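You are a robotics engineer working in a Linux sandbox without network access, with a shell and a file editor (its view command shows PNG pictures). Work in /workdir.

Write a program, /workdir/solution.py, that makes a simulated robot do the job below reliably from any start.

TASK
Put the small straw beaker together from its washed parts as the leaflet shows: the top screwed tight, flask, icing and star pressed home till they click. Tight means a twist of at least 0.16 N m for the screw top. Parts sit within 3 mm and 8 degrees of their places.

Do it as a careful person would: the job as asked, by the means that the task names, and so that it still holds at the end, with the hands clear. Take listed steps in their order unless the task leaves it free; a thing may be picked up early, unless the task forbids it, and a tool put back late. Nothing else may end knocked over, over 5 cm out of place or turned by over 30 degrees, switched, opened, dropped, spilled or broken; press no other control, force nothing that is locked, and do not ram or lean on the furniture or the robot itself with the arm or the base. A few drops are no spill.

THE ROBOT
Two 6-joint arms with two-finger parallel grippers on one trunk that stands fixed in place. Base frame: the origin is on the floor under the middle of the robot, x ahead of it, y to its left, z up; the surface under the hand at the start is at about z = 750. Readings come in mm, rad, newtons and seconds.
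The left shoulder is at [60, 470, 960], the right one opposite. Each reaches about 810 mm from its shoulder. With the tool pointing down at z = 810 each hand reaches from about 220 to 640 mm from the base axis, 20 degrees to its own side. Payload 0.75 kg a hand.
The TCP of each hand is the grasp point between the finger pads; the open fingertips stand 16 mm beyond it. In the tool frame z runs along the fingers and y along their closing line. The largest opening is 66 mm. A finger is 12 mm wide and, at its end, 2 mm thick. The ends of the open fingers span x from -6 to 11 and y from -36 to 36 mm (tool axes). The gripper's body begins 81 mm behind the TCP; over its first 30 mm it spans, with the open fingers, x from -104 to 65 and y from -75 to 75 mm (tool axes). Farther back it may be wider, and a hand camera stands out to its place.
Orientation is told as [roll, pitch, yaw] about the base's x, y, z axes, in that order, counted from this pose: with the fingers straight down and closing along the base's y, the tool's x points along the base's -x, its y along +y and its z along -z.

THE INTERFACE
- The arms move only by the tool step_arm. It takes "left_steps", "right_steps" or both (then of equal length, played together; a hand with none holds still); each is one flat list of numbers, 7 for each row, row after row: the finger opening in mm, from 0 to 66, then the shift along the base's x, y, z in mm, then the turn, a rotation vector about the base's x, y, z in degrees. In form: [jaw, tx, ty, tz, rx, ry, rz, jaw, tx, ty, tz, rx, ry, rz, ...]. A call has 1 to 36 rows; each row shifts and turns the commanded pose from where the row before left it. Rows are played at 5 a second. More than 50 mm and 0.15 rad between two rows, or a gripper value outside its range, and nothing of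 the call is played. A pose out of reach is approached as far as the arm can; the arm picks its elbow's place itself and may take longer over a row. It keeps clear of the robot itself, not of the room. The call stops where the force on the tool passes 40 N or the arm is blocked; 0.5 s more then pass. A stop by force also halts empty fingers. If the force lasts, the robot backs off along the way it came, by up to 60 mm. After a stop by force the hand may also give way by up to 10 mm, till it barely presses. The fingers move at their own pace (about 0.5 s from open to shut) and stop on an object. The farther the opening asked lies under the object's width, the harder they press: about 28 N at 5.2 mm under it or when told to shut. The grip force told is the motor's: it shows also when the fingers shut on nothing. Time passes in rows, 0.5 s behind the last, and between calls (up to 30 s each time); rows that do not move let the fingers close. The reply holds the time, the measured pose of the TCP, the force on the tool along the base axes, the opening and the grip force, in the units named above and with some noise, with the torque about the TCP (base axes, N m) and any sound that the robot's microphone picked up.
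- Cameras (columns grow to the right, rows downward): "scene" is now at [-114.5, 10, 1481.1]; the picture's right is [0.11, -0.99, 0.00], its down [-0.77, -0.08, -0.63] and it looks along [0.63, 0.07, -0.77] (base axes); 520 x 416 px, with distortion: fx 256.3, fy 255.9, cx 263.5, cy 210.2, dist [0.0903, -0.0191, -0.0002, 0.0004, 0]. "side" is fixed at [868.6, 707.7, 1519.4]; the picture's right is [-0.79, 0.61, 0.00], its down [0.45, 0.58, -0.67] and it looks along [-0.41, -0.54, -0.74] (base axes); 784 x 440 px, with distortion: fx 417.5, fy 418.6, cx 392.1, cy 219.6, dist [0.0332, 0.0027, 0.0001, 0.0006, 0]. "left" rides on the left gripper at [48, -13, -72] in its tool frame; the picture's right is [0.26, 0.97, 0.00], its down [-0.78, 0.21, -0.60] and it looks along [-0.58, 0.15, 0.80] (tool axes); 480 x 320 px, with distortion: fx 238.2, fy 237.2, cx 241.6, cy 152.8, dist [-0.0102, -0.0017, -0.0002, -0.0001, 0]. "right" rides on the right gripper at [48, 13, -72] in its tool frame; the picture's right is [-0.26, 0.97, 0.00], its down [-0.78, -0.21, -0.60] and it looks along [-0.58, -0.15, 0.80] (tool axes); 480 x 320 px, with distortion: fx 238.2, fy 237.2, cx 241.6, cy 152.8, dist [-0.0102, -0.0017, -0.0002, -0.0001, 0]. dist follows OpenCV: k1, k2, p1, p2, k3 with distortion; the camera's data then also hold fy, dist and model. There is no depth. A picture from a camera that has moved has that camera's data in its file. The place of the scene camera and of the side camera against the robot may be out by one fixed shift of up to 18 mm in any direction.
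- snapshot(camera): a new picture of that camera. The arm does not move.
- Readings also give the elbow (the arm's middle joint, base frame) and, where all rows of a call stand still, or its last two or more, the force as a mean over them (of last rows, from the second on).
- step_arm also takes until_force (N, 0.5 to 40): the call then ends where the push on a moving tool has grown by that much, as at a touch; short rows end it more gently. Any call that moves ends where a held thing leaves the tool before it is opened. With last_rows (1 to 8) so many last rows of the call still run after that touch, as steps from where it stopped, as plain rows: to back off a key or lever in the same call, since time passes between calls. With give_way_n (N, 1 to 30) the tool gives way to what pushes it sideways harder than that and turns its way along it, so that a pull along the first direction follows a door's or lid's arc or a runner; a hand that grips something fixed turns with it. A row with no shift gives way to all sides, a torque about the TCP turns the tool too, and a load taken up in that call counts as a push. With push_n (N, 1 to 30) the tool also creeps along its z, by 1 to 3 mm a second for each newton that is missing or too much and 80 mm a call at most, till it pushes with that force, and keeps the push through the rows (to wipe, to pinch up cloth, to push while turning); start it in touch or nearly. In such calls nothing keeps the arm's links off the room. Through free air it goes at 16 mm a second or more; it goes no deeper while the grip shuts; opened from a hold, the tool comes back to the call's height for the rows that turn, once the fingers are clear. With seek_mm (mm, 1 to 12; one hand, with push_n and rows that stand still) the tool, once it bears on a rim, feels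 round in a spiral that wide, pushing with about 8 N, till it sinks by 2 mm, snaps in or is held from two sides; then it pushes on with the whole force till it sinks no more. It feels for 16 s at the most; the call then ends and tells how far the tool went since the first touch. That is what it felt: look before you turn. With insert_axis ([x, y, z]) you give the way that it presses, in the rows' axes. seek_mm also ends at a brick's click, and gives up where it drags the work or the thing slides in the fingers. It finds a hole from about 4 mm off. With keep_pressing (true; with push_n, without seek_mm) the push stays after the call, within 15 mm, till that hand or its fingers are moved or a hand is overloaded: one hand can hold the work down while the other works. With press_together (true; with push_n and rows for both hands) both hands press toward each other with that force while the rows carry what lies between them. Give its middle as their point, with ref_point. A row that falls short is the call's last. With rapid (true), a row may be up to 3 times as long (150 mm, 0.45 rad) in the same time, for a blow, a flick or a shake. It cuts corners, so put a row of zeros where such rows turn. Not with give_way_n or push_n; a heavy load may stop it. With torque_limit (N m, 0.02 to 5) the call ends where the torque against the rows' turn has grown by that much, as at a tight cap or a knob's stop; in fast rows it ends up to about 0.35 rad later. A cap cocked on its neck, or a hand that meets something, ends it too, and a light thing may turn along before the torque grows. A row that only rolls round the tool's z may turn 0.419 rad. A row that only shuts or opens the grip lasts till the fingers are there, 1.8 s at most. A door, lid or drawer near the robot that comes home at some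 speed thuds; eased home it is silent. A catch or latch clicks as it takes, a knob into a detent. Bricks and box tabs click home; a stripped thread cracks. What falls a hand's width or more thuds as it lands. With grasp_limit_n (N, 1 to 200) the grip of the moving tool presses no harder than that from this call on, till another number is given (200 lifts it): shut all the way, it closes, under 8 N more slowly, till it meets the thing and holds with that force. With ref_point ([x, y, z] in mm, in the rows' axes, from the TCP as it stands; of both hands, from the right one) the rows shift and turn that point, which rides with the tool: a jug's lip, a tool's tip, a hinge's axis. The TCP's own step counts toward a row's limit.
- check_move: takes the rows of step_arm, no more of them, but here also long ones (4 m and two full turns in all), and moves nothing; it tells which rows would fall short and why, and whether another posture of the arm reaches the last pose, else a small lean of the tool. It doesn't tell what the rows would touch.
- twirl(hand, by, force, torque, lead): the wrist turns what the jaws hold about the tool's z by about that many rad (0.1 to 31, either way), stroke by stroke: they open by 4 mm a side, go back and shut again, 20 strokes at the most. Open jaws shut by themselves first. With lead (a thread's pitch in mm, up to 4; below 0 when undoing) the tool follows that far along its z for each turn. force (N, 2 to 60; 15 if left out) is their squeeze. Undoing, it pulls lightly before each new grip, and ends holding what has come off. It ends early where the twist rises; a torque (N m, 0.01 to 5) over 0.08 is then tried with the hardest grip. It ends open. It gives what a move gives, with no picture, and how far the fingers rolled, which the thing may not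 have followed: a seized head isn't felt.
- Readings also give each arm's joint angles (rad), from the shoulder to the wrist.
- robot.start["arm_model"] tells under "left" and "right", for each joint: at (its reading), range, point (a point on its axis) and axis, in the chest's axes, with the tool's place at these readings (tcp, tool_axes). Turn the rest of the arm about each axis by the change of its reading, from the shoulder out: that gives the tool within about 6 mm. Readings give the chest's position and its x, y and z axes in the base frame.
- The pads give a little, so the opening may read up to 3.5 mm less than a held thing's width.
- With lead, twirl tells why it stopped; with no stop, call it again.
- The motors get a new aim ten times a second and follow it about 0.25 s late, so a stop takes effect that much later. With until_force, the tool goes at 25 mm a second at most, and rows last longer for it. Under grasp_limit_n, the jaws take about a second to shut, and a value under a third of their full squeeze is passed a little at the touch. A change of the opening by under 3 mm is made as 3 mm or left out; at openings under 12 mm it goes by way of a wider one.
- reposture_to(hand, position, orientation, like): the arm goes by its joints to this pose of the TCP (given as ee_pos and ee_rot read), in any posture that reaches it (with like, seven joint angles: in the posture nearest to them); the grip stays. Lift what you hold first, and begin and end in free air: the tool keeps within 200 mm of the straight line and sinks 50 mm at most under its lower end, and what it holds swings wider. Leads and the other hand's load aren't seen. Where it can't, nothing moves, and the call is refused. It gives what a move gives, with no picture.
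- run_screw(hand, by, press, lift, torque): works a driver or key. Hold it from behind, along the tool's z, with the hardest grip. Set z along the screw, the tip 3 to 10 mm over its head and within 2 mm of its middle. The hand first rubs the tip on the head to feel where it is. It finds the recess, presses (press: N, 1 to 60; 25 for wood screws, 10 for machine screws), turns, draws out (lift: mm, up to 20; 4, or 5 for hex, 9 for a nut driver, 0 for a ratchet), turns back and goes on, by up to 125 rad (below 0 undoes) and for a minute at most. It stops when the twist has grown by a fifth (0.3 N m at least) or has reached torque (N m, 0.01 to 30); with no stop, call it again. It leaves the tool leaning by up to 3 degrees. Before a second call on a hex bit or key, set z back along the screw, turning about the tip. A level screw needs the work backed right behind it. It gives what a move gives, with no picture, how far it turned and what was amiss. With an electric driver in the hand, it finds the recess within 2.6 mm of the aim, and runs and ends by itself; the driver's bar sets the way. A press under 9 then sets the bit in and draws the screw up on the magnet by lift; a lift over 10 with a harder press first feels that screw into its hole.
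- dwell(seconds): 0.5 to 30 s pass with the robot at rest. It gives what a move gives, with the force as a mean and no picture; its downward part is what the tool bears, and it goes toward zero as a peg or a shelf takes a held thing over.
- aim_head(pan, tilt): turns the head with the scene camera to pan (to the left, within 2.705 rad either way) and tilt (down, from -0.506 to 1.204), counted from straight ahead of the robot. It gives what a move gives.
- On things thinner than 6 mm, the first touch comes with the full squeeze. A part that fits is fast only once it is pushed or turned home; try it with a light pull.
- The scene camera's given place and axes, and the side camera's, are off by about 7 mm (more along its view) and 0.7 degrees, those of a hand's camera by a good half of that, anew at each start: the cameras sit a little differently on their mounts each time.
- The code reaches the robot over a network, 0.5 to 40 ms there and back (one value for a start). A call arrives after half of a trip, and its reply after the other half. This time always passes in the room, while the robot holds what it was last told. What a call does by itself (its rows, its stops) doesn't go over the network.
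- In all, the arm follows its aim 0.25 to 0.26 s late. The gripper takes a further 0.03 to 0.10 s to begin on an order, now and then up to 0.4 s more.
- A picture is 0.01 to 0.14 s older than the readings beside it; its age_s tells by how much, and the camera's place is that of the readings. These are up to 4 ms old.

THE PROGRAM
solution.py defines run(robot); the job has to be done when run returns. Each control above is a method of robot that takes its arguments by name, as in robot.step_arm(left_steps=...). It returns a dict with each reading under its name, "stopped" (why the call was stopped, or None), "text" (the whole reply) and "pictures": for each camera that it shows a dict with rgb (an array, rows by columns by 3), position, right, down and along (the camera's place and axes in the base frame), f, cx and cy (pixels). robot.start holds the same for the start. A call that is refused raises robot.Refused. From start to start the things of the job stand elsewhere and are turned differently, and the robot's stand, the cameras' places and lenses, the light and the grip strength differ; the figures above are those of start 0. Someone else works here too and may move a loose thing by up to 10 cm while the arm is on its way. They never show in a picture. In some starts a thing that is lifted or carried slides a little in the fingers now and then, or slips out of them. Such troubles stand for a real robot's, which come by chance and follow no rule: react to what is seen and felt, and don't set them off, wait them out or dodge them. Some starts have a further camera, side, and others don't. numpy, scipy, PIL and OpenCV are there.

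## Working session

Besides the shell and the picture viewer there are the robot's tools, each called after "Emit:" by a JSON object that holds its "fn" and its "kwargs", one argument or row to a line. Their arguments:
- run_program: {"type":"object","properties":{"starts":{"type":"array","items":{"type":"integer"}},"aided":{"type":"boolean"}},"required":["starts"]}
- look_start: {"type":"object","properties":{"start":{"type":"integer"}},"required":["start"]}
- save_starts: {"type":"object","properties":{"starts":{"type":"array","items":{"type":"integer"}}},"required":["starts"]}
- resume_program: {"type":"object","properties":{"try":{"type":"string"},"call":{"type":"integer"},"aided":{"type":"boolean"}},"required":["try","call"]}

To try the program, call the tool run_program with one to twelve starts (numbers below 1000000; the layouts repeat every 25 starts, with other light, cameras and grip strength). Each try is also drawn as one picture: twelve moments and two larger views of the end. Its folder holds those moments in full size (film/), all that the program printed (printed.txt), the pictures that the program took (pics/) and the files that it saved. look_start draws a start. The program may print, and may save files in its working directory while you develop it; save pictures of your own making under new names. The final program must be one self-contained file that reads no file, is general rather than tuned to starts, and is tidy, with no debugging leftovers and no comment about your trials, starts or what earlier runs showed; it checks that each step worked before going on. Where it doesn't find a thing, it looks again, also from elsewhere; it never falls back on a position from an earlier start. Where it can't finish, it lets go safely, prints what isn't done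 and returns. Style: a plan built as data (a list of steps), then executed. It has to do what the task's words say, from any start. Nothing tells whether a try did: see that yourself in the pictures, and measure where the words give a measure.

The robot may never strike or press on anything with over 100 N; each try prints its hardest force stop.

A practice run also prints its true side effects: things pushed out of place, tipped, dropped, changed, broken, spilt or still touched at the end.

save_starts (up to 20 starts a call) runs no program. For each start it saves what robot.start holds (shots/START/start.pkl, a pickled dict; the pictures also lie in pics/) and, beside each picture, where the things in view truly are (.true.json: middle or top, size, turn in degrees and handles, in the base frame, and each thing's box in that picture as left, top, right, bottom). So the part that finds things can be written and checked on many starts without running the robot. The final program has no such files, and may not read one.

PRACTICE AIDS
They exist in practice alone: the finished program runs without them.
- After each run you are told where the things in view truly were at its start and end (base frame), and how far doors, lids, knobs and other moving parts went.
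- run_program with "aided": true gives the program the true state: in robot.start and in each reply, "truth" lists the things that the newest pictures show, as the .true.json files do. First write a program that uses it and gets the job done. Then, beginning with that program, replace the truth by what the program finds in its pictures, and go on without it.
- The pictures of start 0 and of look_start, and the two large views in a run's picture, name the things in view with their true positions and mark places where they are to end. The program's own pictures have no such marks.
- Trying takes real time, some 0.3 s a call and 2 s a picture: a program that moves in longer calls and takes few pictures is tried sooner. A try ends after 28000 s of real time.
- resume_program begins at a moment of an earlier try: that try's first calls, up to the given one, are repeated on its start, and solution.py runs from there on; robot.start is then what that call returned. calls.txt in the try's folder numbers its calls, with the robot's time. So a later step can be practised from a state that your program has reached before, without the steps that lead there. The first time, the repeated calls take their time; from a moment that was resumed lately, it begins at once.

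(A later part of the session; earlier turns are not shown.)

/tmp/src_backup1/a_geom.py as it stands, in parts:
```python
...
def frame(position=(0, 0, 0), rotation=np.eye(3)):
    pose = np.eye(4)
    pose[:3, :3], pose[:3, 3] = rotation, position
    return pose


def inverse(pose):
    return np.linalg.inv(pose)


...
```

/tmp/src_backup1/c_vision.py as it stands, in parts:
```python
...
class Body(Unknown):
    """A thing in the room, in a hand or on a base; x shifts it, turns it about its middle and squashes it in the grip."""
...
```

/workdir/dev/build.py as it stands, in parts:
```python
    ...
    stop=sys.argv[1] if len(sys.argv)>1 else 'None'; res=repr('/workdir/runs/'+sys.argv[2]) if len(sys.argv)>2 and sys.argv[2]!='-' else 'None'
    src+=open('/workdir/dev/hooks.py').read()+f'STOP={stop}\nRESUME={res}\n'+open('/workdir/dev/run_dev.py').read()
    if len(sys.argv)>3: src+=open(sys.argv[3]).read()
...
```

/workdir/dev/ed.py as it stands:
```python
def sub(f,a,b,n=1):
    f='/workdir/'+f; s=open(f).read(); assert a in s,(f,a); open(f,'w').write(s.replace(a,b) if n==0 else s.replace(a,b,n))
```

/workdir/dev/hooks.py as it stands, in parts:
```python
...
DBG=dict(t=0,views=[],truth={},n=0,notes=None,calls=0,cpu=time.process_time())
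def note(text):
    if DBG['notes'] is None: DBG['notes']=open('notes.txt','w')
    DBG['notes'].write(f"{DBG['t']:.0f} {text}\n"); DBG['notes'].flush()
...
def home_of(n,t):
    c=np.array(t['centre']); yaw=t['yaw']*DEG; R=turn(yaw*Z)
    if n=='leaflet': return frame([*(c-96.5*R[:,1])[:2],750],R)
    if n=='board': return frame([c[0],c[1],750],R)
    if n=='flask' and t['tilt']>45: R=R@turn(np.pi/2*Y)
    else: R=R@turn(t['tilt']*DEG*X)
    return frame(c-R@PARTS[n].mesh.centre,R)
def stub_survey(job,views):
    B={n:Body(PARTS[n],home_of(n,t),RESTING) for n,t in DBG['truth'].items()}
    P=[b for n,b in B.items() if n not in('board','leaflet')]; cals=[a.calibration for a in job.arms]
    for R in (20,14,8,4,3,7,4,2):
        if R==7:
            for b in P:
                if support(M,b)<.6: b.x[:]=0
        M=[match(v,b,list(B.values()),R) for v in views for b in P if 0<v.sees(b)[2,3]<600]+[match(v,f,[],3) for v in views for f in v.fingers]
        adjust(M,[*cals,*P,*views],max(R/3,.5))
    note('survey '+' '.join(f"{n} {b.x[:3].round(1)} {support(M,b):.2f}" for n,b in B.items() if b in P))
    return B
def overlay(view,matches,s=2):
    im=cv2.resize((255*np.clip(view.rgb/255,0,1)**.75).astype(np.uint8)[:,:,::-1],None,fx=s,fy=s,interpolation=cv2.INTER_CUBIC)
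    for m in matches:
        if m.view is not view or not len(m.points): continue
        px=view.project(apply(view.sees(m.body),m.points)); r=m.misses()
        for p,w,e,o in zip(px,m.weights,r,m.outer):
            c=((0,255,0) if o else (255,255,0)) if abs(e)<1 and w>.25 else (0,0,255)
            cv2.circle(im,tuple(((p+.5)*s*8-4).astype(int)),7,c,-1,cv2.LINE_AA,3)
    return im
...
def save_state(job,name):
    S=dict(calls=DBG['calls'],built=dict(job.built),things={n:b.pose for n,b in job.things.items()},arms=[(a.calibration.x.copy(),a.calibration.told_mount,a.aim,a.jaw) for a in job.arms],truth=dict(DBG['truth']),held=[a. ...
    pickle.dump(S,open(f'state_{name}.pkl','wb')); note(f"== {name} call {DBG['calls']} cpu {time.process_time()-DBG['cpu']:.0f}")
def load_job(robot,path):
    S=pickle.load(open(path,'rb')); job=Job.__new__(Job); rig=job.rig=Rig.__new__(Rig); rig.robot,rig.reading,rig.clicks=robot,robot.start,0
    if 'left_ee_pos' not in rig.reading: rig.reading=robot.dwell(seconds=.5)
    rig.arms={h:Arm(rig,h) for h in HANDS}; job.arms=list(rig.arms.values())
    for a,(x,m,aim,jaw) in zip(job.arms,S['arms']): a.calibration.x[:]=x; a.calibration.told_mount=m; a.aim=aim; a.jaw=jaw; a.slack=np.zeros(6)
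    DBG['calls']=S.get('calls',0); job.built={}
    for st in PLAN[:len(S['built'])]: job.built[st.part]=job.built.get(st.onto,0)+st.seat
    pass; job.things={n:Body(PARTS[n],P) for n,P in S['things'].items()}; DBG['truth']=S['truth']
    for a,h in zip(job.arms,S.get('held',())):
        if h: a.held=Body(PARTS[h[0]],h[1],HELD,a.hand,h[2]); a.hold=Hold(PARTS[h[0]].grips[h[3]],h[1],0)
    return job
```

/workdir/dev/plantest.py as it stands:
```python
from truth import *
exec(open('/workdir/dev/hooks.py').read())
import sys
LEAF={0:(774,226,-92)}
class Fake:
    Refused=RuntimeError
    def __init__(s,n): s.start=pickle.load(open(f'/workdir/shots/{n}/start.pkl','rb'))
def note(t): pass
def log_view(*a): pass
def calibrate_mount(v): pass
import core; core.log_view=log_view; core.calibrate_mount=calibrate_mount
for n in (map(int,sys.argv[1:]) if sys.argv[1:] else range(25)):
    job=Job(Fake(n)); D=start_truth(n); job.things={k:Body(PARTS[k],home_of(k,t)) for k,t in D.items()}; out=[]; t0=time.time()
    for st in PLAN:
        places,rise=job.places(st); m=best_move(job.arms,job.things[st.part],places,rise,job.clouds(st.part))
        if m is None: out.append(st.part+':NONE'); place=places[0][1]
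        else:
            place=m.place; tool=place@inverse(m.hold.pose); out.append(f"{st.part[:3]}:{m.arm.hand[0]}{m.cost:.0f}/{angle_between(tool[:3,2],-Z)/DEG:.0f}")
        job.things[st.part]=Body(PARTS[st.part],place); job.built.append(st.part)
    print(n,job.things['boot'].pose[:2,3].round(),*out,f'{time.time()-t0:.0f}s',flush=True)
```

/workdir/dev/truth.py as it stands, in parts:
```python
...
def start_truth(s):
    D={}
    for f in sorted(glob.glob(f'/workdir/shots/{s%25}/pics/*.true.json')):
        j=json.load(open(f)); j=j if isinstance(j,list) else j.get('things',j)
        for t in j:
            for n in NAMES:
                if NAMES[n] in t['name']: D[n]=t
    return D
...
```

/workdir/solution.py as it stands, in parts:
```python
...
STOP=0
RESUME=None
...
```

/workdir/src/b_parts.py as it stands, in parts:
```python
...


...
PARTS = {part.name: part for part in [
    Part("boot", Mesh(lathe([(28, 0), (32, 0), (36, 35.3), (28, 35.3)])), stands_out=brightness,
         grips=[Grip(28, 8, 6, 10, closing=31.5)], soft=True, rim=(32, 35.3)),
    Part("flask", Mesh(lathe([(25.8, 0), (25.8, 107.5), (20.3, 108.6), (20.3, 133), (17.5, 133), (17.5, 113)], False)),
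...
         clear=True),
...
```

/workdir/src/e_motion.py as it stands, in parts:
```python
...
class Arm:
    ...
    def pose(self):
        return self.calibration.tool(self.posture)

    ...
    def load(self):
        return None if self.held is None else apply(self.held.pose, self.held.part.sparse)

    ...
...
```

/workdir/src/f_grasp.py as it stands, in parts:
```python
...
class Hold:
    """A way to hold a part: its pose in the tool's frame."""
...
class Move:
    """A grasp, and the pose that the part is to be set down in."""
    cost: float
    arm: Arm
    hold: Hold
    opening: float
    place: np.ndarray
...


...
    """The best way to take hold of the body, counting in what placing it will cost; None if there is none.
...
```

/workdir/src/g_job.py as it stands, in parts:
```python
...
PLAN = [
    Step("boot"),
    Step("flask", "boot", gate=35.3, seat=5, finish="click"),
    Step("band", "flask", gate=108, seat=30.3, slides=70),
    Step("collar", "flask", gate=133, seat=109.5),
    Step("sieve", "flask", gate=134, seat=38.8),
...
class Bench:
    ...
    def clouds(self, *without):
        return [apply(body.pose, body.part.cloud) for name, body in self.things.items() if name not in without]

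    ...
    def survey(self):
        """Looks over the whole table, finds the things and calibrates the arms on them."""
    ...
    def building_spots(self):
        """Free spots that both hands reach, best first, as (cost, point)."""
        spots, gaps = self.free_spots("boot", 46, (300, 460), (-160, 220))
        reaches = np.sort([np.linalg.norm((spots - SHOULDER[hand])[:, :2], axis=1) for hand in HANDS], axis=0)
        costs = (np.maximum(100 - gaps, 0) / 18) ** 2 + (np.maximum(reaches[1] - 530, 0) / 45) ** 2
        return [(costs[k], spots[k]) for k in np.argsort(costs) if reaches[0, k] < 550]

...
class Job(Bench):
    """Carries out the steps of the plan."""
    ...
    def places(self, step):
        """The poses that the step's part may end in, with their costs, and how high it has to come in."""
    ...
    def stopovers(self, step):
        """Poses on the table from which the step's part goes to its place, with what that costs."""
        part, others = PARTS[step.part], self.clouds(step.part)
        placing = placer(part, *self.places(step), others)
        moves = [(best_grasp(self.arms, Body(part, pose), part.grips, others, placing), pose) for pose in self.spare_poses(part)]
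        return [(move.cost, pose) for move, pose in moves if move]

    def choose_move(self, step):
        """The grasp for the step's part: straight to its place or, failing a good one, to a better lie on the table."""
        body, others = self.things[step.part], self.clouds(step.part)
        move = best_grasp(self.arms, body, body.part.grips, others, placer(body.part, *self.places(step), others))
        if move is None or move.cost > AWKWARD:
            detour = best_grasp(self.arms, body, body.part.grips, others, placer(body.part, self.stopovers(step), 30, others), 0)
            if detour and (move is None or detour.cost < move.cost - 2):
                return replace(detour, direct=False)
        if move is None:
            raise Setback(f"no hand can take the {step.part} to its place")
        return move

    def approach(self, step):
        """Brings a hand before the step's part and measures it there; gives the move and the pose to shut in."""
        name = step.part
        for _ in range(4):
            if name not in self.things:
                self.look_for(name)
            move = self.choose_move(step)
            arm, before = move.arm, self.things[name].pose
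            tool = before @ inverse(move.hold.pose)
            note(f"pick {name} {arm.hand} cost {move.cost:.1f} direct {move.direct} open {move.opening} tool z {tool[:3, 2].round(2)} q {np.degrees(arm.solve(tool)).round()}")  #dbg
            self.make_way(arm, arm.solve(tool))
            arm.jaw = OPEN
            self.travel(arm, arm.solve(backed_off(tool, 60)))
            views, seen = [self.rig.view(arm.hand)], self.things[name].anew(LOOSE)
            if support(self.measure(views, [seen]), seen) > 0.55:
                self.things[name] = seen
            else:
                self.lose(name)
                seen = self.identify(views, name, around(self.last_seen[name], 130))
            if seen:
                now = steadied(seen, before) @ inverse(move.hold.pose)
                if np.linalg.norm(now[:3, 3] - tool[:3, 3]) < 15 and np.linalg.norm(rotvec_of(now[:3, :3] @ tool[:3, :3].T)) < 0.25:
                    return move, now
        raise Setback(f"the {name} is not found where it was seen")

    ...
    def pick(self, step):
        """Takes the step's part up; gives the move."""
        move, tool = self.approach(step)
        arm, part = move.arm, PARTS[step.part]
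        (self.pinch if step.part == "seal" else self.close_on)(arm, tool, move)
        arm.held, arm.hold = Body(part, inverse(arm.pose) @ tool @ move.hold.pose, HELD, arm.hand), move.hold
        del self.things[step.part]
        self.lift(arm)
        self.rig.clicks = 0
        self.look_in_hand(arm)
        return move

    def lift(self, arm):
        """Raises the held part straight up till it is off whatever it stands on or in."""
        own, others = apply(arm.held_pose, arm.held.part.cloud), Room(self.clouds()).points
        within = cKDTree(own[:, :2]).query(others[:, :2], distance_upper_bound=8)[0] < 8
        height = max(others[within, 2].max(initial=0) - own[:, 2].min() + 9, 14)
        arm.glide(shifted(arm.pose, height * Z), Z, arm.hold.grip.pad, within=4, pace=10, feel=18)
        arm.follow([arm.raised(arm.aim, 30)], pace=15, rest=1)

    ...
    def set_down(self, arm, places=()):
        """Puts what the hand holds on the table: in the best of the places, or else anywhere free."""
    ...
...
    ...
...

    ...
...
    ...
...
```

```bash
            arm.glide(shifted(seated, rise * Z), -Z, foot, within=2)
        self.set_down(arm)
        raise Setback(f"the {step.part} did not go onto the {step.onto}")

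    def put_on(self, step):
        """Gets the step's part from wherever it is into its place, and lets go of it."""
        arm = next((arm for arm in self.arms if arm.held), None)
        if arm is None:
            move = self.pick(step)
            if not move.direct:
                self.set_down(move.arm, [(0, move.place)])
                move = self.pick(step)
            arm = move.arm
        if step.onto is None:
            self.set_down(arm, self.places(step)[0])
            return self.inspect(step, [self.rig.view(arm.hand)])
        seated = self.insert(arm, step)
        if step.finish == "click":
            arm.press(seated, arm.held.pose[:3, 3], 26)
        self.let_go(arm, step.slides if step.finish != "screw" else 0)
        return self.inspect(step, [self.rig.view(hand) for hand in HANDS])

    # ---- checking and finishing

    def misfit(self, step):
        """How far the part is over its seat and off its axis, and by how many degrees it leans and is turned."""
        own = self.things[step.part].pose
        onto = self.things[step.onto].pose if step.onto else frame(own[:3, 3] * [1, 1, 0] + TABLE * Z)
        pose = inverse(onto) @ own
        turned = wrap(heading(own[:, 0]) - heading(self.things["collar"].pose[:, 0]), np.pi) if step.in_line else 0
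        return pose[2, 3] - step.seat, np.hypot(*pose[:2, 3]), angle_between(pose[:3, 2], Z) / DEG, abs(turned) / DEG

    def threaded(self, step):
        """Whether the part is on the beaker's axis, if perhaps not yet all the way down."""
        if step.part not in self.things:
            return False
        high, off, lean, turned = self.misfit(step)
        if step.onto is None:
            return lean < 5 and step.part in self.moved
        return -4 < high < step.gate - step.seat + 2 and off < 4 and lean < 14 and (turned < 5 or self.rig.clicks > 0)

    def seated(self, step):
        high, off, lean, _ = self.misfit(step)
        return self.threaded(step) and high < (1.3 if step.finish == "square" else 2.0) and off < 2.6 and lean < 5

    def inspect(self, step, views=()):
        """Measures where the step's part is on the beaker; looks closer and longer if it is not plainly seated."""
        before = dict(self.things)
        if views:
            seen = self.measure_beaker(views, step.part)
            note(f"misfit {step.part} {np.round(self.misfit(step), 1)}")  #dbg
            if seen[step.part] > 0.6 and (self.seated(step) or step.finish == "screw" and self.threaded(step)):
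                return
        self.things = dict(before)
        pose = before[step.part].pose
        point = apply(pose, PARTS[step.part].mesh.vertices[:, 2].max() * Z)
        views, tried = self.look_at(self.nearest_free_arm(point), point, 26), []
        seat = apply(before[step.onto].pose, step.seat * Z) if step.onto else pose[:3, 3]
        for high in np.arange(0, step.gate - step.seat + 6, 8):
            self.things = {**before, step.part: Body(PARTS[step.part], frame(seat + high * Z, turn(heading(pose[:, 0]) * Z)))}
            tried.append((self.measure_beaker(views, step.part)[step.part], self.things))
            if tried[-1][0] > 0.7:
                break
        agreed, self.things = max(tried, key=lambda entry: entry[0])
        note(f"misfit {step.part} {np.round(self.misfit(step), 1)} closer look {agreed:.2f}")  #dbg
        if agreed < 0.4:
            self.lose(step.part)
            raise Setback(f"the {step.part} is not seen on the beaker")

    def press_home(self, step):
        """Presses the part down with the fingertips, set on it either side of its axis."""
        body = self.things[step.part]
        crown = body.part.crown
        move = best_grasp(self.arms, body, [crown], self.clouds(step.part))
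        if move is None:
            raise Setback(f"no hand can press on the {step.part}")
        arm, upright = move.arm, frame(rotation=swing(body.pose[:3, 2], Z) @ body.pose[:3, :3])
        arm.jaw = OPEN
        self.travel(arm, arm.solve(shifted(body.pose @ inverse(move.hold.pose), 45 * Z)))
        self.measure_beaker([self.rig.view(hand) for hand in HANDS], step.part)
        tool = shifted(upright, self.things[step.part].pose[:3, 3]) @ inverse(move.hold.pose)
        seated = shifted(tool, -(self.misfit(step)[0] + 3) * Z)
        arm.jaw = crown.width
        arm.glide(shifted(tool, 14 * Z), -Z, crown.pad, within=1)
        arm.glide(shifted(seated, -2 * Z), -Z, crown.pad, within=1.2, pace=5)
        arm.press(seated, crown.pad, 30 if step.finish == "click" else 5)
        arm.glide(shifted(tool, 20 * Z), Z, crown.pad, within=3, pace=8, feel=20)
        arm.jaw = OPEN
        arm.follow([arm.raised(arm.aim, 35)], pace=15, rest=2)

    def square_up(self, step):
        """Shuts the fingers round the seal and the flange under it, one way and across, to centre the one on the other."""
        seat = apply(self.things[step.onto].pose, step.seat * Z)
        arm, first = min(itertools.product(self.arms, np.arange(0, 360, 15) * DEG), key=lambda way: sum(
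            strain(way[0].solve(frame(seat + 40 * Z, tool_rotation(way[1] + across)))) for across in (0, np.pi / 2)))
        for yaw in (first, first + np.pi / 2):
            rotation = tool_rotation(yaw)
            arm.jaw = OPEN
            self.travel(arm, arm.solve(frame(seat + 55 * Z, rotation)))
            self.measure_beaker([self.rig.view(hand) for hand in HANDS], step.part)
            seat = apply(self.things[step.onto].pose, step.seat * Z)
            tool = frame(seat - rotation @ [FINGER_MIDDLE, 0, FINGER_TIP - 3], rotation)
            arm.jaw = 54
            arm.glide(shifted(tool, 12 * Z), -Z, within=1.5)
            arm.glide(tool, -Z, within=1.2, pace=5)
            arm.set_jaw(0, 6)
            peek(self, OTHER[arm.hand], 'sq'); note(f"square {arm.posture.width}")  #dbg
            arm.set_jaw(54)
            arm.back_away()

    def screw(self, step):
        """One hand steadies the flask while the other, upright over the top, twirls it tight."""
        top, flask = self.things[step.part], self.things["flask"]
        options = []
        for turner in self.arms:
            tools = [frame(apply(top.pose, TWIRL_HEIGHT * Z), tool_rotation(yaw * DEG)) for yaw in range(0, 360, 10)]
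            tool = min(tools, key=lambda tool: strain(turner.solve(tool)))
            if strain(turner.solve(shifted(tool, 50 * Z))) < np.inf:
                sweep = [turner.cloud(turner.solve(tool) + roll * np.eye(6)[5]) for roll in np.linspace(-3, 3, 9)]
                move = best_grasp([self.other(turner)], flask, STEADYING, [*self.clouds("flask"), *sweep])
                if move:
                    options.append((move.cost + strain(turner.solve(tool)), turner, tool, move))
        if not options:
            raise Setback("the hands cannot get at the top and the flask together")
        _, turner, tool, move = min(options, key=lambda option: option[0])
        holder = move.arm
        note(f"screw {turner.hand} holder cost {move.cost:.1f} z {(flask.pose @ inverse(move.hold.pose))[:3, 2].round(2)} open {move.opening}")  #dbg
        turner.jaw = holder.jaw = OPEN
        self.travel(holder, holder.solve(backed_off(flask.pose @ inverse(move.hold.pose), 70)))
        holder.steadying = True
        self.travel(turner, turner.solve(shifted(tool, 50 * Z)))
        self.measure_beaker([self.rig.view(hand) for hand in HANDS], step.part)
        self.close_on(holder, steadied(self.things["flask"], flask.pose) @ inverse(move.hold.pose), move)
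        self.measure_beaker([self.rig.view(hand) for hand in HANDS], step.part)
        tool = frame(apply(self.things[step.part].pose, TWIRL_HEIGHT * Z), tool[:3, :3])
        turner.glide(shifted(tool, 20 * Z), -Z, within=0.8)
        turner.glide(tool, -Z, within=0.8, pace=6)
        for _ in range(5):
            reply = self.rig.call("twirl", hand=turner.hand, by=6.0, force=20, torque=0.3, lead=3)
            note(f"twirled {reply['stopped']} w {turner.posture.width} {turner.miss(tool, np.zeros(3), -Z)} F {turner.force} {holder.force} q {np.degrees(turner.joints).round()} T {reply[turner.hand + '_wrist_torque']}")  #dbg
            self.tight = "rose to the torque" in f"{reply['stopped']} {reply['text']}"
            if self.tight or reply["stopped"]:
                break
        turner.aim = turner.joints
        turner.set_jaw(OPEN)
        turner.back_away()
        turner.settle()
        holder.set_jaw(OPEN)
        holder.steadying = False
        holder.back_away()

    def done(self, step):
        return self.seated(step) and {"click": self.rig.clicks > 0, "screw": self.tight}.get(step.finish, True)

    def carry_out(self, step):
        """One go at a step, from wherever its part is now; ends with the part checked in its place."""
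        if not self.threaded(step):
            self.moved.add(step.part)
            self.put_on(step)
        if self.threaded(step) and not self.done(step) and step.onto:
            {"screw": self.screw, "square": self.square_up}.get(step.finish, self.press_home)(step)
            self.inspect(step, [self.rig.view(hand) for hand in HANDS])
        if not self.done(step):
            raise Setback(f"the {step.part} is not home")
        self.built[step.part] = self.built.get(step.onto, 0) + step.seat

    def recover(self, setback):
        """Gets the hands out of whatever they were in the middle of."""
        for arm in self.arms:
            arm.steadying = False
            if arm.held and (isinstance(setback, Slip) and setback.arm is arm or arm.posture.width < 0.8):
                self.last_seen[arm.held.part.name] = apply(arm.held_pose, arm.held.part.mesh.centre)
                arm.held = None
        for arm in sorted(self.arms, key=lambda arm: arm.pose[2, 2]):
            if Room(self.clouds()).gap(arm, arm.joints, arm.posture.width, arm.load) < 15:
                if arm.held:
                    self.lift(arm)
                else:
                    arm.set_jaw(min(arm.posture.width + 12, OPEN))
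                    arm.back_away()
            arm.settle()

    def achieve(self, step):
        """Takes the step, again if need be; tells whether it was done."""
        for _ in range(ATTEMPTS):
            try:
                if self.setback:
                    setback, self.setback = self.setback, None
                    self.recover(setback)
                self.carry_out(step)
                return True
            except Setback as setback:
                print(f"{step.part}: {setback}")
                note(f"SETBACK {step.part}: {setback}"); save_state(self, f"setback{DBG['calls']}")  #dbg
                self.setback = setback
        return False

    def withdraw(self):
        """Lays down whatever is still held and takes the hands away."""
        for arm in self.arms:
            try:
                if arm.held:
                    self.set_down(arm)
                arm.jaw = arm.jaw if arm.held else OPEN
                self.park(arm)
            except Setback as setback:
                print(f"the {arm.hand} hand stays where it is: {setback}")


def run(robot):
    job = Job(robot)
    job.survey()
    for step in PLAN:
        if not job.achieve(step):
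            break
    job.withdraw()
    missing = [step.part for step in PLAN if step.part not in job.built]
    print("Not done: " + ", ".join(missing) if missing else "The beaker is put together.")
EOF
cat > dev/e1.py <<'EOF'
from ed import sub
sub('src/g_job.py','''    """Carries out the steps of the plan."""
''','''    """Carries out the steps of the plan."""

    def __init__(self, robot):
        super().__init__(robot)
        self.moved, self.tight, self.setback = set(), False, None
''')
sub('src/e_motion.py','''    """What the fingers held has left them."""
''','''    """What the fingers held has left them."""

    def __init__(self, message, arm):
        super().__init__(message)
        self.arm = arm
''')
sub('src/e_motion.py','''                raise (Slip if "left the tool" in reply["stopped"] else Setback)(f"the {self.hand} arm {reply['stopped']}")''',
'''                message = f"the {self.hand} arm was stopped: {reply['stopped']}"
                raise Slip(message, self) if "left the tool" in message else Setback(message)''')
s=open('/workdir/src/e_motion.py').read()
a=s.index('    def press(self'); b=s.index('    def raised')
s=s[:a]+'''    def press(self, goal, point, force):
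        """Pushes a point of the tool straight down, ever harder, till a click, a slip past the goal or that force."""
        start, added = self.force[2], 0
        while added < 2 * force and self.force[2] < min(start + force, 33) and not self.rig.clicks:
            ahead, aside, twist = self.miss(goal, point, -Z)
            if ahead < -5:
                break
            self.nudge(point, 0.5 * aside, 0.4 * twist, -3 * Z)
            added += 3
            note(f"   press {added} left {self.miss(goal, point, -Z)[0]:.1f} off {np.round(aside, 1)} force {self.force}")  #dbg
        self.nudge(point, np.zeros(3), push=np.clip(self.force[2] - start, 0, added) * Z)

    def back_away(self):
        """Draws the fingers out the way that they would come in."""
        tool = self.pose
        self.glide(backed_off(tool, 22), -way_in(tool), np.array([FINGER_MIDDLE, 0, FINGER_TIP]), within=4, pace=8, feel=20)
        joints = self.solve(backed_off(tool, 60))
        self.follow([self.raised(self.aim, 30) if strain(joints) == np.inf else joints - sag(joints)], pace=15, rest=1)

'''+s[b:]
open('/workdir/src/e_motion.py','w').write(s)
s=open('/workdir/src/f_grasp.py').read()
a=s.index('def way_in'); b=s.index('def best_opening'); ways=s[a:b]; s=s[:a]+s[b:]
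a=s.index('def best_move'); b=s.index('def vantages'); s=s[:a]+s[b:]
open('/workdir/src/f_grasp.py','w').write(s)
sub('src/e_motion.py','def finger_distance',ways+'def finger_distance')
sub('src/e_motion.py','''        self.clicks += any(sound in self.reading["text"] for sound in ("click", "snap"))
''','''        self.listen(self.reading)
''')
sub('src/e_motion.py','''    def view(self, hand, reply=None):
        reply = reply or self.robot.snapshot(camera=hand)
''','''    def listen(self, reply):
        self.clicks += any(line.startswith("heard") and ("click" in line or "snap" in line) for line in reply["text"].splitlines())

    def view(self, hand, reply=None):
        reply = reply or self.robot.snapshot(camera=hand)
        self.listen(reply)
''')
sub('src/f_grasp.py','''    place: np.ndarray
''','''    place: np.ndarray
    direct: bool = True
''')
sub('src/f_grasp.py','''    options = []
    for cost, place in places:
        tool = place @ inverse(hold.pose)
        low, high = arm.solve(tool), arm.solve(shifted(tool, (rise + 15) * Z))
        if max(strain(low), strain(high)) < np.inf and np.abs(high - low).max() < 1.0:
            options.append((cost + max(strain(low), strain(high)), place, low, high))''','''    options, across = [], heading(hold.pose[1, :2])
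    for cost, place in places:
        lying = not part.symmetry and abs(place[2, 2]) < 0.99
        for spin in (-across, np.pi - across) if lying else (0,):
            tool = place @ frame(rotation=turn(spin * Z)) @ inverse(hold.pose)
            low, high = arm.solve(tool), arm.solve(shifted(tool, (rise + 15) * Z))
            if max(strain(low), strain(high)) < np.inf and np.abs(high - low).max() < 1.0:
                options.append((cost + max(strain(low), strain(high)), tool @ hold.pose, low, high))''')
sub('src/f_grasp.py','''def best_grasp(arms, body, grips, others, placing=lambda arm, hold: (0, None)):
    """The best way to take hold of the body, counting in what placing it will cost; None if there is none."""
''','''def placer(part, places, rise, others):
    """best_place for a given arm and hold, worked out once; holds that differ by a round part's spin count as one."""
    room, known = Room(others), {}

    def placing(arm, hold):
        key = (arm.hand, id(hold.grip), hold.lean, hold.spin * bool(part.symmetry))
        if key not in known:
            known[key] = best_place(arm, part, hold, places, rise, room)
        return known[key]

    return placing


def best_grasp(arms, body, grips, others, placing=lambda arm, hold: (0, None), upright=1):
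    """The best way to take hold of the body, counting in what placing it will cost; None if there is none.

    upright is how much it matters that the fingers lie along the part's axis.
    """
''')
sub('src/f_grasp.py','''                options.append((hold.cost + strain(joints) + 12 * tool[2, 1] ** 2, arm, hold, tool, joints))''','''                leaning = upright * ((hold.lean / 40) ** 2 + (hold.lean < 0) * 0.5) + (1 - upright) * 3 * (1 + tool[2, 2])
                options.append((grips.index(hold.grip) + leaning + strain(joints) + 12 * tool[2, 1] ** 2, arm, hold, tool, joints))''')
sub('src/f_grasp.py','''    best, placed = Move(np.inf, None, None, 0, None), {}
''','''    best = Move(np.inf, None, None, 0, None)
''')
sub('src/f_grasp.py','''        kind = (arm.hand, hold.cost, id(hold.grip), id(hold) if body.part.symmetry else 0)
        if kind in placed and cost + placed[kind] >= best.cost:
            continue
        if strain(arm.solve(backed_off(tool, 60))) == np.inf or alone.gap(arm, joints, hold.grip.width + 5) < 0:
            continue
''','''        if strain(arm.solve(backed_off(tool, 60))) == np.inf or alone.gap(arm, joints, hold.grip.width + 5) < 0:
            continue
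        further, place = placing(arm, hold)
        if cost + further >= best.cost:
            continue
''')
sub('src/f_grasp.py','''        if gap < 1 or cost + 4 / gap >= best.cost:
            continue
        placed[kind], place = placing(arm, hold)
        if cost + 4 / gap + placed[kind] < best.cost:
            best = Move(cost + 4 / gap + placed[kind], arm, hold, opening, place)''','''        if gap >= 1 and cost + further + 4 / gap < best.cost:
            best = Move(cost + further + 4 / gap, arm, hold, opening, place)''')
sub('src/f_grasp.py','''    pose: np.ndarray
    cost: float
''','''    pose: np.ndarray
    lean: float = 0.0
    spin: float = 0.0
''')
sub('src/f_grasp.py','''    for rank, grip in enumerate(grips):''','''    for grip in grips:''')
sub('src/f_grasp.py','''yield Hold(grip, inverse(tool), rank + (lean / 40) ** 2 + (lean < 0) * 0.5)''','''yield Hold(grip, inverse(tool), lean, spin)''')
sub('src/g_job.py','hold = Hold(arm.hold.grip, arm.held.pose, 0)','hold = Hold(arm.hold.grip, arm.held.pose)')
sub('src/f_grasp.py','def vantages(arm, point, room, elevation):','def vantages(arm, point, room, elevation, distances):')
sub('src/f_grasp.py','(-8, 0, 10, 20), (180, 220, 270, 330))','(-8, 0, 10, 20), distances)')
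sub('src/f_grasp.py','def two_vantages(arm, point, room, elevation):','def two_vantages(arm, point, room, elevation, distances):')
sub('src/f_grasp.py','vantages(arm, point, room, elevation), 2)','vantages(arm, point, room, elevation, distances), 2)')
sub('src/d_find.py','''def locate_leaflet''','''def locate_racked(views, name, things):
    """A part in its own place on the board; None if it is not there."""
    body = Body(PARTS[name], things["board"].pose @ ON_BOARD[name], RACKED)
    return body if fitted(views, body, [other for other in things.values() if other.part is not body.part]) > 0.3 else None


def locate_leaflet''')
sub('src/d_find.py','''    for name, rack in ON_BOARD.items() if "board" in things else ():
        body = Body(PARTS[name], things["board"].pose @ rack, RACKED)
        add(name, fitted(views, body, list(things.values())) > 0.25 and body)
''','''    for name in ON_BOARD if "board" in things else ():
        add(name, locate_racked(views, name, things))
''')
# parts
s=open('/workdir/src/b_parts.py').read()
a=s.index('ACROSS, NEARLY'); b=s.index('    Part("board"')
s=s[:a]+'''def crown(height, opening, spins=Grip.spins):
    """Fingertips that far apart, just over a face at that height that they can press on."""
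    return Grip(height + 3, opening, 0, 0, spins, leans=(0, 10, 20, 30))


ALONG, ACROSS, NEARLY_ACROSS = (90, 270), (0, 180), (0, 15, 30, 150, 165, 180, 195, 210, 330, 345)
PARTS = {part.name: part for part in [
    Part("boot", Mesh(lathe([(28, 0), (32, 0), (36, 35.3), (28, 35.3)])), stands_out=brightness,
         grips=[Grip(28, 8, 6, 10, closing=31.5)], soft=True, rim=(32, 35.3)),
    Part("flask", Mesh(lathe([(25.8, 0), (25.8, 107.5), (20.3, 108.6), (20.3, 133), (17.5, 133), (17.5, 113)], False)),
         stands_out=blueness, rests=(90, 0), grips=[Grip(75, 52, 12, 40), Grip(92, 52, 12, 40)], crown=crown(133, 36.5),
         clear=True),
    Part("band", Mesh(ring(27, 30, 0, 31.6)), chroma((170, 150, 25)), rests=(0, 90),
         grips=[Grip(29, 3, 3, 20, closing=28.5)], crown=crown(31.6, 55)),
    Part("collar", collar_mesh(), chroma((215, 115, 160)), rests=(0, 68, 180), symmetry=np.pi,
         grips=[Grip(2.4, 56, 5, 15, NEARLY_ACROSS), Grip(2.4, 56, 5, 20, (60, 120, 240, 300)),
                Grip(-29, 8.4, 6, 25, ALONG, closing=61.5)], crown=crown(4.8, 47, NEARLY_ACROSS)),
    Part("sieve", Mesh(lathe([(14.6, 0), (16.1, 2.8), (16.1, 95.8), (20.4, 95.8), (20.4, 97.6), (16.3, 97.6),
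                              (16.3, 101), (14.4, 101), (14.4, 80)], False)),
         chroma((190, 45, 40)), rests=(0, 87, 180), grips=[Grip(96.7, 41, 3, 12)], crown=crown(97.6, 35)),
    Part("seal", Mesh(ring(16.9, 20.4, 0, 4.8)), chroma((45, 100, 185)),
         grips=[Grip(8.2, 3.5, 0, 200, closing=20, leans=(30,), corner=4.1)]),
    Part("top", Mesh(lathe([(22, 0), (27.1, 0), (27.1, 27.4), (8.8, 27.4), (8.8, 39), (4, 39), (4, 24), (22, 24)])),
         chroma((135, 75, 42)), rests=(0, 90, 155), grips=[Grip(17, 54, 8, 20)]),
    Part("straw", Mesh(lathe([(3.5, 0), (3.5, 106.5), (7.3, 106.5), (7.3, 109.7), (3.5, 109.7), (3.5, 139)],
                             False, sides=20)),
         chroma((180, 100, 22)), rests=(88,), grips=[Grip(126, 7, 5, 8), Grip(126, 7, 2, 8)], crown=crown(109.7, 10),
         soft=True),
    Part("loop", Mesh(ring(10, 15, 0, 4.2), ring(11, 15, 0, 4.2, (48, 0)), box((12, -5, 0.01), (35.5, 5, 4.19))),
         chroma((135, 90, 190)), symmetry=2 * np.pi, crown=crown(4.2, 23, ACROSS), soft=True,
         grips=[Grip(2.1, 30, 4, 10, ACROSS, aside=48), Grip(2.6, 30, 1.4, 10, ACROSS, aside=48)]),
    Part("icing", icing_mesh(), chroma((110, 190, 175)), rests=(0, 180), symmetry=np.pi / 4,
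         grips=[Grip(5.5, 52, 3.5, 40)], crown=crown(17.2, 16)),
    Part("star", star_mesh(), chroma((215, 115, 160)), rests=(93,), symmetry=np.pi,
         grips=[Grip(43.7, 38, 4, 40, ALONG)], crown=crown(47.5, 19, ALONG)),
'''+s[b:]
s=s.replace('''    symmetry: float = 0.0
    reversible: bool = False
''','''    crown: Grip = None
    symmetry: float = 0.0
''')
open('/workdir/src/b_parts.py','w').write(s)
EOF
cd dev; python e1.py; cd ..; grep -h ">>" runs/03[0-4]*/notes.txt runs/02*/notes.txt | sed 's/^[0-9]* *//' | cut -c1-230 | sed 's/[0-9.]\+/N/g' | sort | uniq -c | sort -rn | head -20
```

```text
      4 >> stopped in row N (right hand): the held thing left the tool; the commanded pose is now the measured one
      3 >> strokes: N
      3 >> fingers rolled: N
      2 >> heard: snap
      1 >> stopped: the twist at the wrist rose to the torque asked for
```

```bash
cd /workdir; grep -h " shut \| pinched" runs/0[0-3]*/notes.txt | cut -c1-60 | awk '{print $3,$5}' | sort -n | uniq | tr '\n' ';' | cut -c1-900; cat > dev/e1.py <<'EOF'
from ed import sub
sub('src/f_grasp.py','''    place: np.ndarray
    direct: bool = True
''','''    place: np.ndarray
    stopovers: list = None
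''')
sub('src/f_grasp.py','''"""A grasp, and the pose that the part is to be set down in."""''','''"""A grasp, and the pose that the part is to be set down in; stopovers are given if that is not yet its place."""''')
sub('src/g_job.py','''            detour = best_grasp(self.arms, body, body.part.grips, others, placer(body.part, self.stopovers(step), 30, others), 0)
''','''            stopovers = self.stopovers(step)
            detour = best_grasp(self.arms, body, body.part.grips, others, placer(body.part, stopovers, 30, others), 0)
''')
sub('src/g_job.py','replace(detour, direct=False)','replace(detour, stopovers=stopovers)')
sub('src/g_job.py','direct {move.direct}','direct {not move.stopovers}')
sub('src/g_job.py','''            if not move.direct:
                self.set_down(move.arm, [(0, move.place)])''','''            if move.stopovers:
                self.set_down(move.arm, move.stopovers)''')
sub('src/g_job.py','''            return lean < 5 and step.part in self.moved
''','''            spots, own = self.building_spots(), self.things[step.part].pose[:3, 3]
            return lean < 5 and any(cost < spots[0][0] + 0.5 and np.linalg.norm(spot - own) < 14 for cost, spot in spots)
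''')
sub('src/g_job.py','''            self.moved.add(step.part)
''','')
sub('src/g_job.py','self.moved, self.tight, self.setback = set(), False, None','self.tight, self.presses, self.setback = False, 0, None')
sub('src/g_job.py','''        self.rig.clicks = 0
''','''        self.rig.clicks = self.presses = 0
''')
sub('src/g_job.py','''        arm.press(seated, crown.pad, 30 if step.finish == "click" else 5)
''','''        arm.press(seated, crown.pad, 30 if step.finish == "click" else 5)
        self.presses += 1
''')
sub('src/g_job.py','''        return self.seated(step) and {"click": self.rig.clicks > 0, "screw": self.tight}.get(step.finish, True)
''','''        finished = {"click": self.rig.clicks > 0 or self.presses > 2, "screw": self.tight}
        return self.seated(step) and finished.get(step.finish, True)
''')
sub('src/g_job.py','height = max(others[within, 2].max(initial=0) - own[:, 2].min() + 9, 14)','height = np.clip(others[within, 2].max(initial=0) - own[:, 2].min() + 9, 14, 130)')
s=open('/workdir/dev/hooks.py').read()
a=s.index('def stub_survey'); b=s.index('def overlay'); s=s[:a]+s[b:]
s=s.replace("rig.robot,rig.reading,rig.clicks=robot,robot.start,0","rig.robot,rig.reading,rig.clicks=robot,robot.start,S.get('clicks',0); job.tight,job.presses,job.setback,job.last_seen=S.get('tight',False),0,None,S.get('last_seen',{})")
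s=s.replace("S=dict(calls=DBG['calls'],","S=dict(calls=DBG['calls'],clicks=job.rig.clicks,tight=job.tight,last_seen=job.last_seen,")
s=s.replace("a.hold=Hold(PARTS[h[0]].grips[h[3]],h[1],0)","a.hold=Hold(PARTS[h[0]].grips[h[3]],h[1])")
open('/workdir/dev/hooks.py','w').write(s)
open('/workdir/dev/run_dev.py','w').write('''
def run(robot):
    try:
        if RESUME: job=load_job(robot,RESUME)
        else: job=Job(robot); job.survey()
        for step in PLAN[len(job.built):STOP]:
            save_state(job,step.part)
            if not job.achieve(step): break
        save_state(job,'end')
        if STOP is None: job.withdraw()
        print('built',len(job.built),'t',DBG['t'])
    except Exception:
        note(traceback.format_exc()); save_state(job,'fail'); print(traceback.format_exc()[-400:])
''')
open('/workdir/dev/plantest.py','w').write('''from truth import *
import sys,time,core
class Fake:
    Refused=RuntimeError
    def __init__(s,n): s.start=pickle.load(open(f'/workdir/shots/{n}/start.pkl','rb'))
def nothing(*a): pass
core.log_view=core.calibrate_mount=core.note=nothing
for n in (map(int,sys.argv[1:]) if sys.argv[1:] else range(25)):
    job=Job(Fake(n)); D=start_truth(n); job.things={k:Body(PARTS[k],home_of(k,t)) for k,t in D.items()}; out=[]; t0=time.time()
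    if 'leaflet' not in D: out.append('noleaf')
    for st in PLAN:
        place=job.places(st)[0][0][1]
        if st.onto is None and job.threaded(st): out.append('boot stays'); place=job.things['boot'].pose
        else:
          try:
            for k in range(2):
                m=job.choose_move(st); tool=job.things[st.part].pose@inverse(m.hold.pose)
                out.append(f"{st.part[:3]}:{m.arm.hand[0]}{m.cost:.0f}/{m.hold.lean}"+(f"g{PARTS[st.part].grips.index(m.hold.grip)}" if m.hold.grip is not PARTS[st.part].grips[0] else '')+('>>' if m.stopovers else ''))
                place=m.place; job.things[st.part]=Body(PARTS[st.part],place)
                if not m.stopovers: break
          except Setback as e: out.append(st.part+':NONE')
        job.things[st.part]=Body(PARTS[st.part],frame(place[:3,3]-st.slides*Z,place[:3,:3])); job.built[st.part]=job.built.get(st.onto,0)+st.seat
        if PARTS[st.part].crown and not best_grasp(job.arms,job.things[st.part],[PARTS[st.part].crown],job.clouds(st.part)): out.append('NOCROWN')
    print(n,job.things['boot'].pose[:2,3].round(),*out,f'{time.time()-t0:.0f}s',flush=True)
''')
EOF
cd dev; python e1.py; cd ..; echo; (timeout 550 python dev/plantest.py $(seq 0 2 24) > /tmp/a.txt 2>&1 & timeout 550 python dev/plantest.py $(seq 1 2 24) > /tmp/b.txt 2>&1; wait); cat /tmp/a.txt /tmp/b.txt | sort -s -n -k1,1
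```

```text
w F;2.0 (np.float64(-2.4974566183331035),;2.0 (np.float64(-2.5652472383285385),;2.0 (np.float64(-2.6730052535568802),;2.5 (np.float64(-7.7473302631285605),;2.9 17.0;2.9 17.6;5.2 9.7;5.4 9.1;6.1 21.5;7.0 15.2;29.3 7.8;31.7 4.7;32.2 27.9;38.5 24.4;39.4 27.8;39.6 13.9;40.0 8.0;40.1 10.6;40.1 10.9;40.1 3.7;40.1 4.5;49.9 27.6;50.6 28.1;50.8 27.7;50.9 27.6;51.1 13.5;53.5 18.4;53.5 18.5;53.5 19.1;54.7 13.2;54.7 13.5;56.2 0.3;200 w;

0 [300.  50.] noleaf boo:l2/0 fla:l3/50 ban:l1/10 col:r1/10 sie:l1/10 sea:r2/30 top:l2/20 str:r1/30 loo:r1/20 ici:l2/0 sta:r9/90 17s
1 [300.  -0.] boo:l1/0 fla:l14/100g1 ban:l1/0 col:r1/10 sie:l1/10 sea:l2/30 top:l1/0 str:r1/20 loo:r1/20 ici:l2/0 sta:l9/90 22s
2 [300.  -0.] noleaf boo:l1/0 fla:l7/-130>> fla:l3/50 ban:l1/0 col:r2/20 sie:l1/10 sea:l2/30 top:l1/10 str:r1/20 loo:r1/10 ici:l2/0 star:NONE 62s
3 [300.  40.] noleaf boo:l3/0 fla:l4/-50 ban:l1/0 collar:NONE sie:l1/10 sea:r2/30 top:l2/20 str:r1/20 loo:r1/10 ici:l2/0 star:NONE 37s
4 [300.  30.] boo:l3/0 fla:l3/50 ban:l1/0 col:r2/20 sie:l1/10 sea:r2/30 top:l1/10 str:r1/20 loo:r1/10 ici:l2/0 sta:l11/-100 18s
5 [300.   0.] noleaf boo:l1/0 fla:l3/50 ban:l1/0 col:r1/10 sie:l1/10 sea:r2/30 top:l1/10 str:r1/20 loo:r1/10 ici:l2/0 star:NONE 24s
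6 [300.   0.] noleaf boo:l1/0 fla:l3/50 ban:l1/10 col:r1/0 sie:l1/20 sea:r2/30 top:l1/10 str:r1/20 loo:r1/10 ici:l2/0 star:NONE 19s
7 [300.   0.] boo:l1/10 fla:l7/80 ban:l1/0 col:r1/10 sie:l1/10 sea:r2/30 top:l1/10 str:r1/20 loo:r1/10 ici:l2/0 star:NONE 19s
8 [300. -90.] boo:l5/10 fla:l3/50 ban:l1/20 col:r1/0 sie:l1/30 sea:l2/30 top:l2/20 str:r1/20 loo:r1/10 icing:NONE sta:r11/-100 66s
9 [300. -10.] boo:l1/0 fla:r4/-60 ban:l1/0 col:r1/0 sie:l1/10 sea:r2/30 top:l1/10 str:r1/20 loo:r1/0 ici:l3/0 sta:r11/100 19s
10 [300.  10.] boo:l1/0 fla:r6/-130>> fla:r3/50 ban:l1/0 collar:NONE sie:l1/20 sea:r2/30 top:l1/10 str:r1/20 loo:r1/10 ici:l2/0 star:NONE 84s
11 [300.  90.] noleaf boo:l5/0 fla:l8/90 ban:l1/0 col:l1/10 sie:l1/20 sea:r2/30 top:l1/0 str:r2/30 loo:r3/40 ici:l2/0 star:NONE 21s
12 [300. -60.] boo:l3/10 fla:l5/60 ban:l1/10 col:r1/0 sie:l1/20 sea:r2/30 top:l1/20 str:r1/10 loo:r1/0 ici:l5/10 sta:r10/-100 22s
13 [300. -70.] noleaf boo:l3/10 fla:l5/110>> fla:l3/50 ban:l1/10 col:r2/20 sie:l1/20 sea:r2/30 top:l2/20 str:r1/10 loo:r1/0 ici:l9/-10 star:NONE 60s
14 [300.  50.] noleaf boo:l2/0 fla:l3/50 ban:l1/0 col:r1/10 sie:l1/10 sea:r2/30 top:l1/0 str:r1/30 loo:r1/20 ici:l2/0 sta:r9/90 20s
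15 [300.  10.] boo:l1/0 fla:l3/50 ban:l1/0 col:r1/10 sie:l1/10 sea:r2/30 top:l1/0 str:r1/20 loo:r1/10 ici:l2/0 star:NONE 24s
16 [300. -70.] boo:l4/20 fla:l4/90>> fla:l1/10 ban:l1/10 col:r1/10 sie:l1/20 sea:l2/30 top:l1/20 str:r1/10 loo:r1/0 ici:l8/-10 sta:r9/90 61s
17 [300.  10.] noleaf boo:l9/10 fla:l4/60 ban:l1/0 col:r1/10 sie:l1/10 sea:r2/30 top:l1/20 str:r1/20 loo:r1/10 ici:l3/0 star:NONE 23s
18 [300.   0.] noleaf boo:l1/10 fla:l4/60 ban:l1/10 collar:NONE sie:l1/10 sea:r2/30 top:l1/0 str:r1/20 loo:r1/10 ici:l4/10 sta:r9/-90 41s
19 [300.   0.] noleaf boo:l1/0 fla:l4/60 ban:l1/0 col:r1/0 sie:l1/10 sea:r2/30 top:l2/20 str:r1/20 loo:r1/10 ici:l2/0 star:NONE 25s
20 [300. -20.] noleaf boo:l1/10 fla:l3/50 ban:l1/0 col:r3/40 sie:l1/20 sea:l2/30 top:l1/10 str:r1/20 loo:r1/10 ici:l3/0 sta:l9/-80 21s
21 [300. -60.] boo:l3/10 fla:l6/-60 ban:l1/10 col:l2/20 sie:l1/20 sea:r2/30 top:l1/10 str:r1/20 loo:r1/10 ici:l5/10 sta:r9/-90 20s
22 [300. -80.] noleaf boo:l5/10 fla:l3/50 ban:l1/20 col:r1/10 sie:l1/30 sea:r2/30 top:l2/20 str:r1/10 loo:r1/0 icing:NONE sta:r9/90 67s
23 [300.   0.] noleaf boo:l1/0 fla:l6/80 ban:l1/0 col:l2/20 sie:l1/10 sea:r2/30 top:l1/10 str:r1/20 loo:r1/10 ici:l3/0 star:NONE 25s
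24 [300.  60.] boo:l3/0 fla:l5/70 ban:l1/0 col:l1/10 sie:l1/10 sea:r2/30 top:l1/0 str:r1/30 loo:r2/20 ici:l2/0 star:NONE 24s
```

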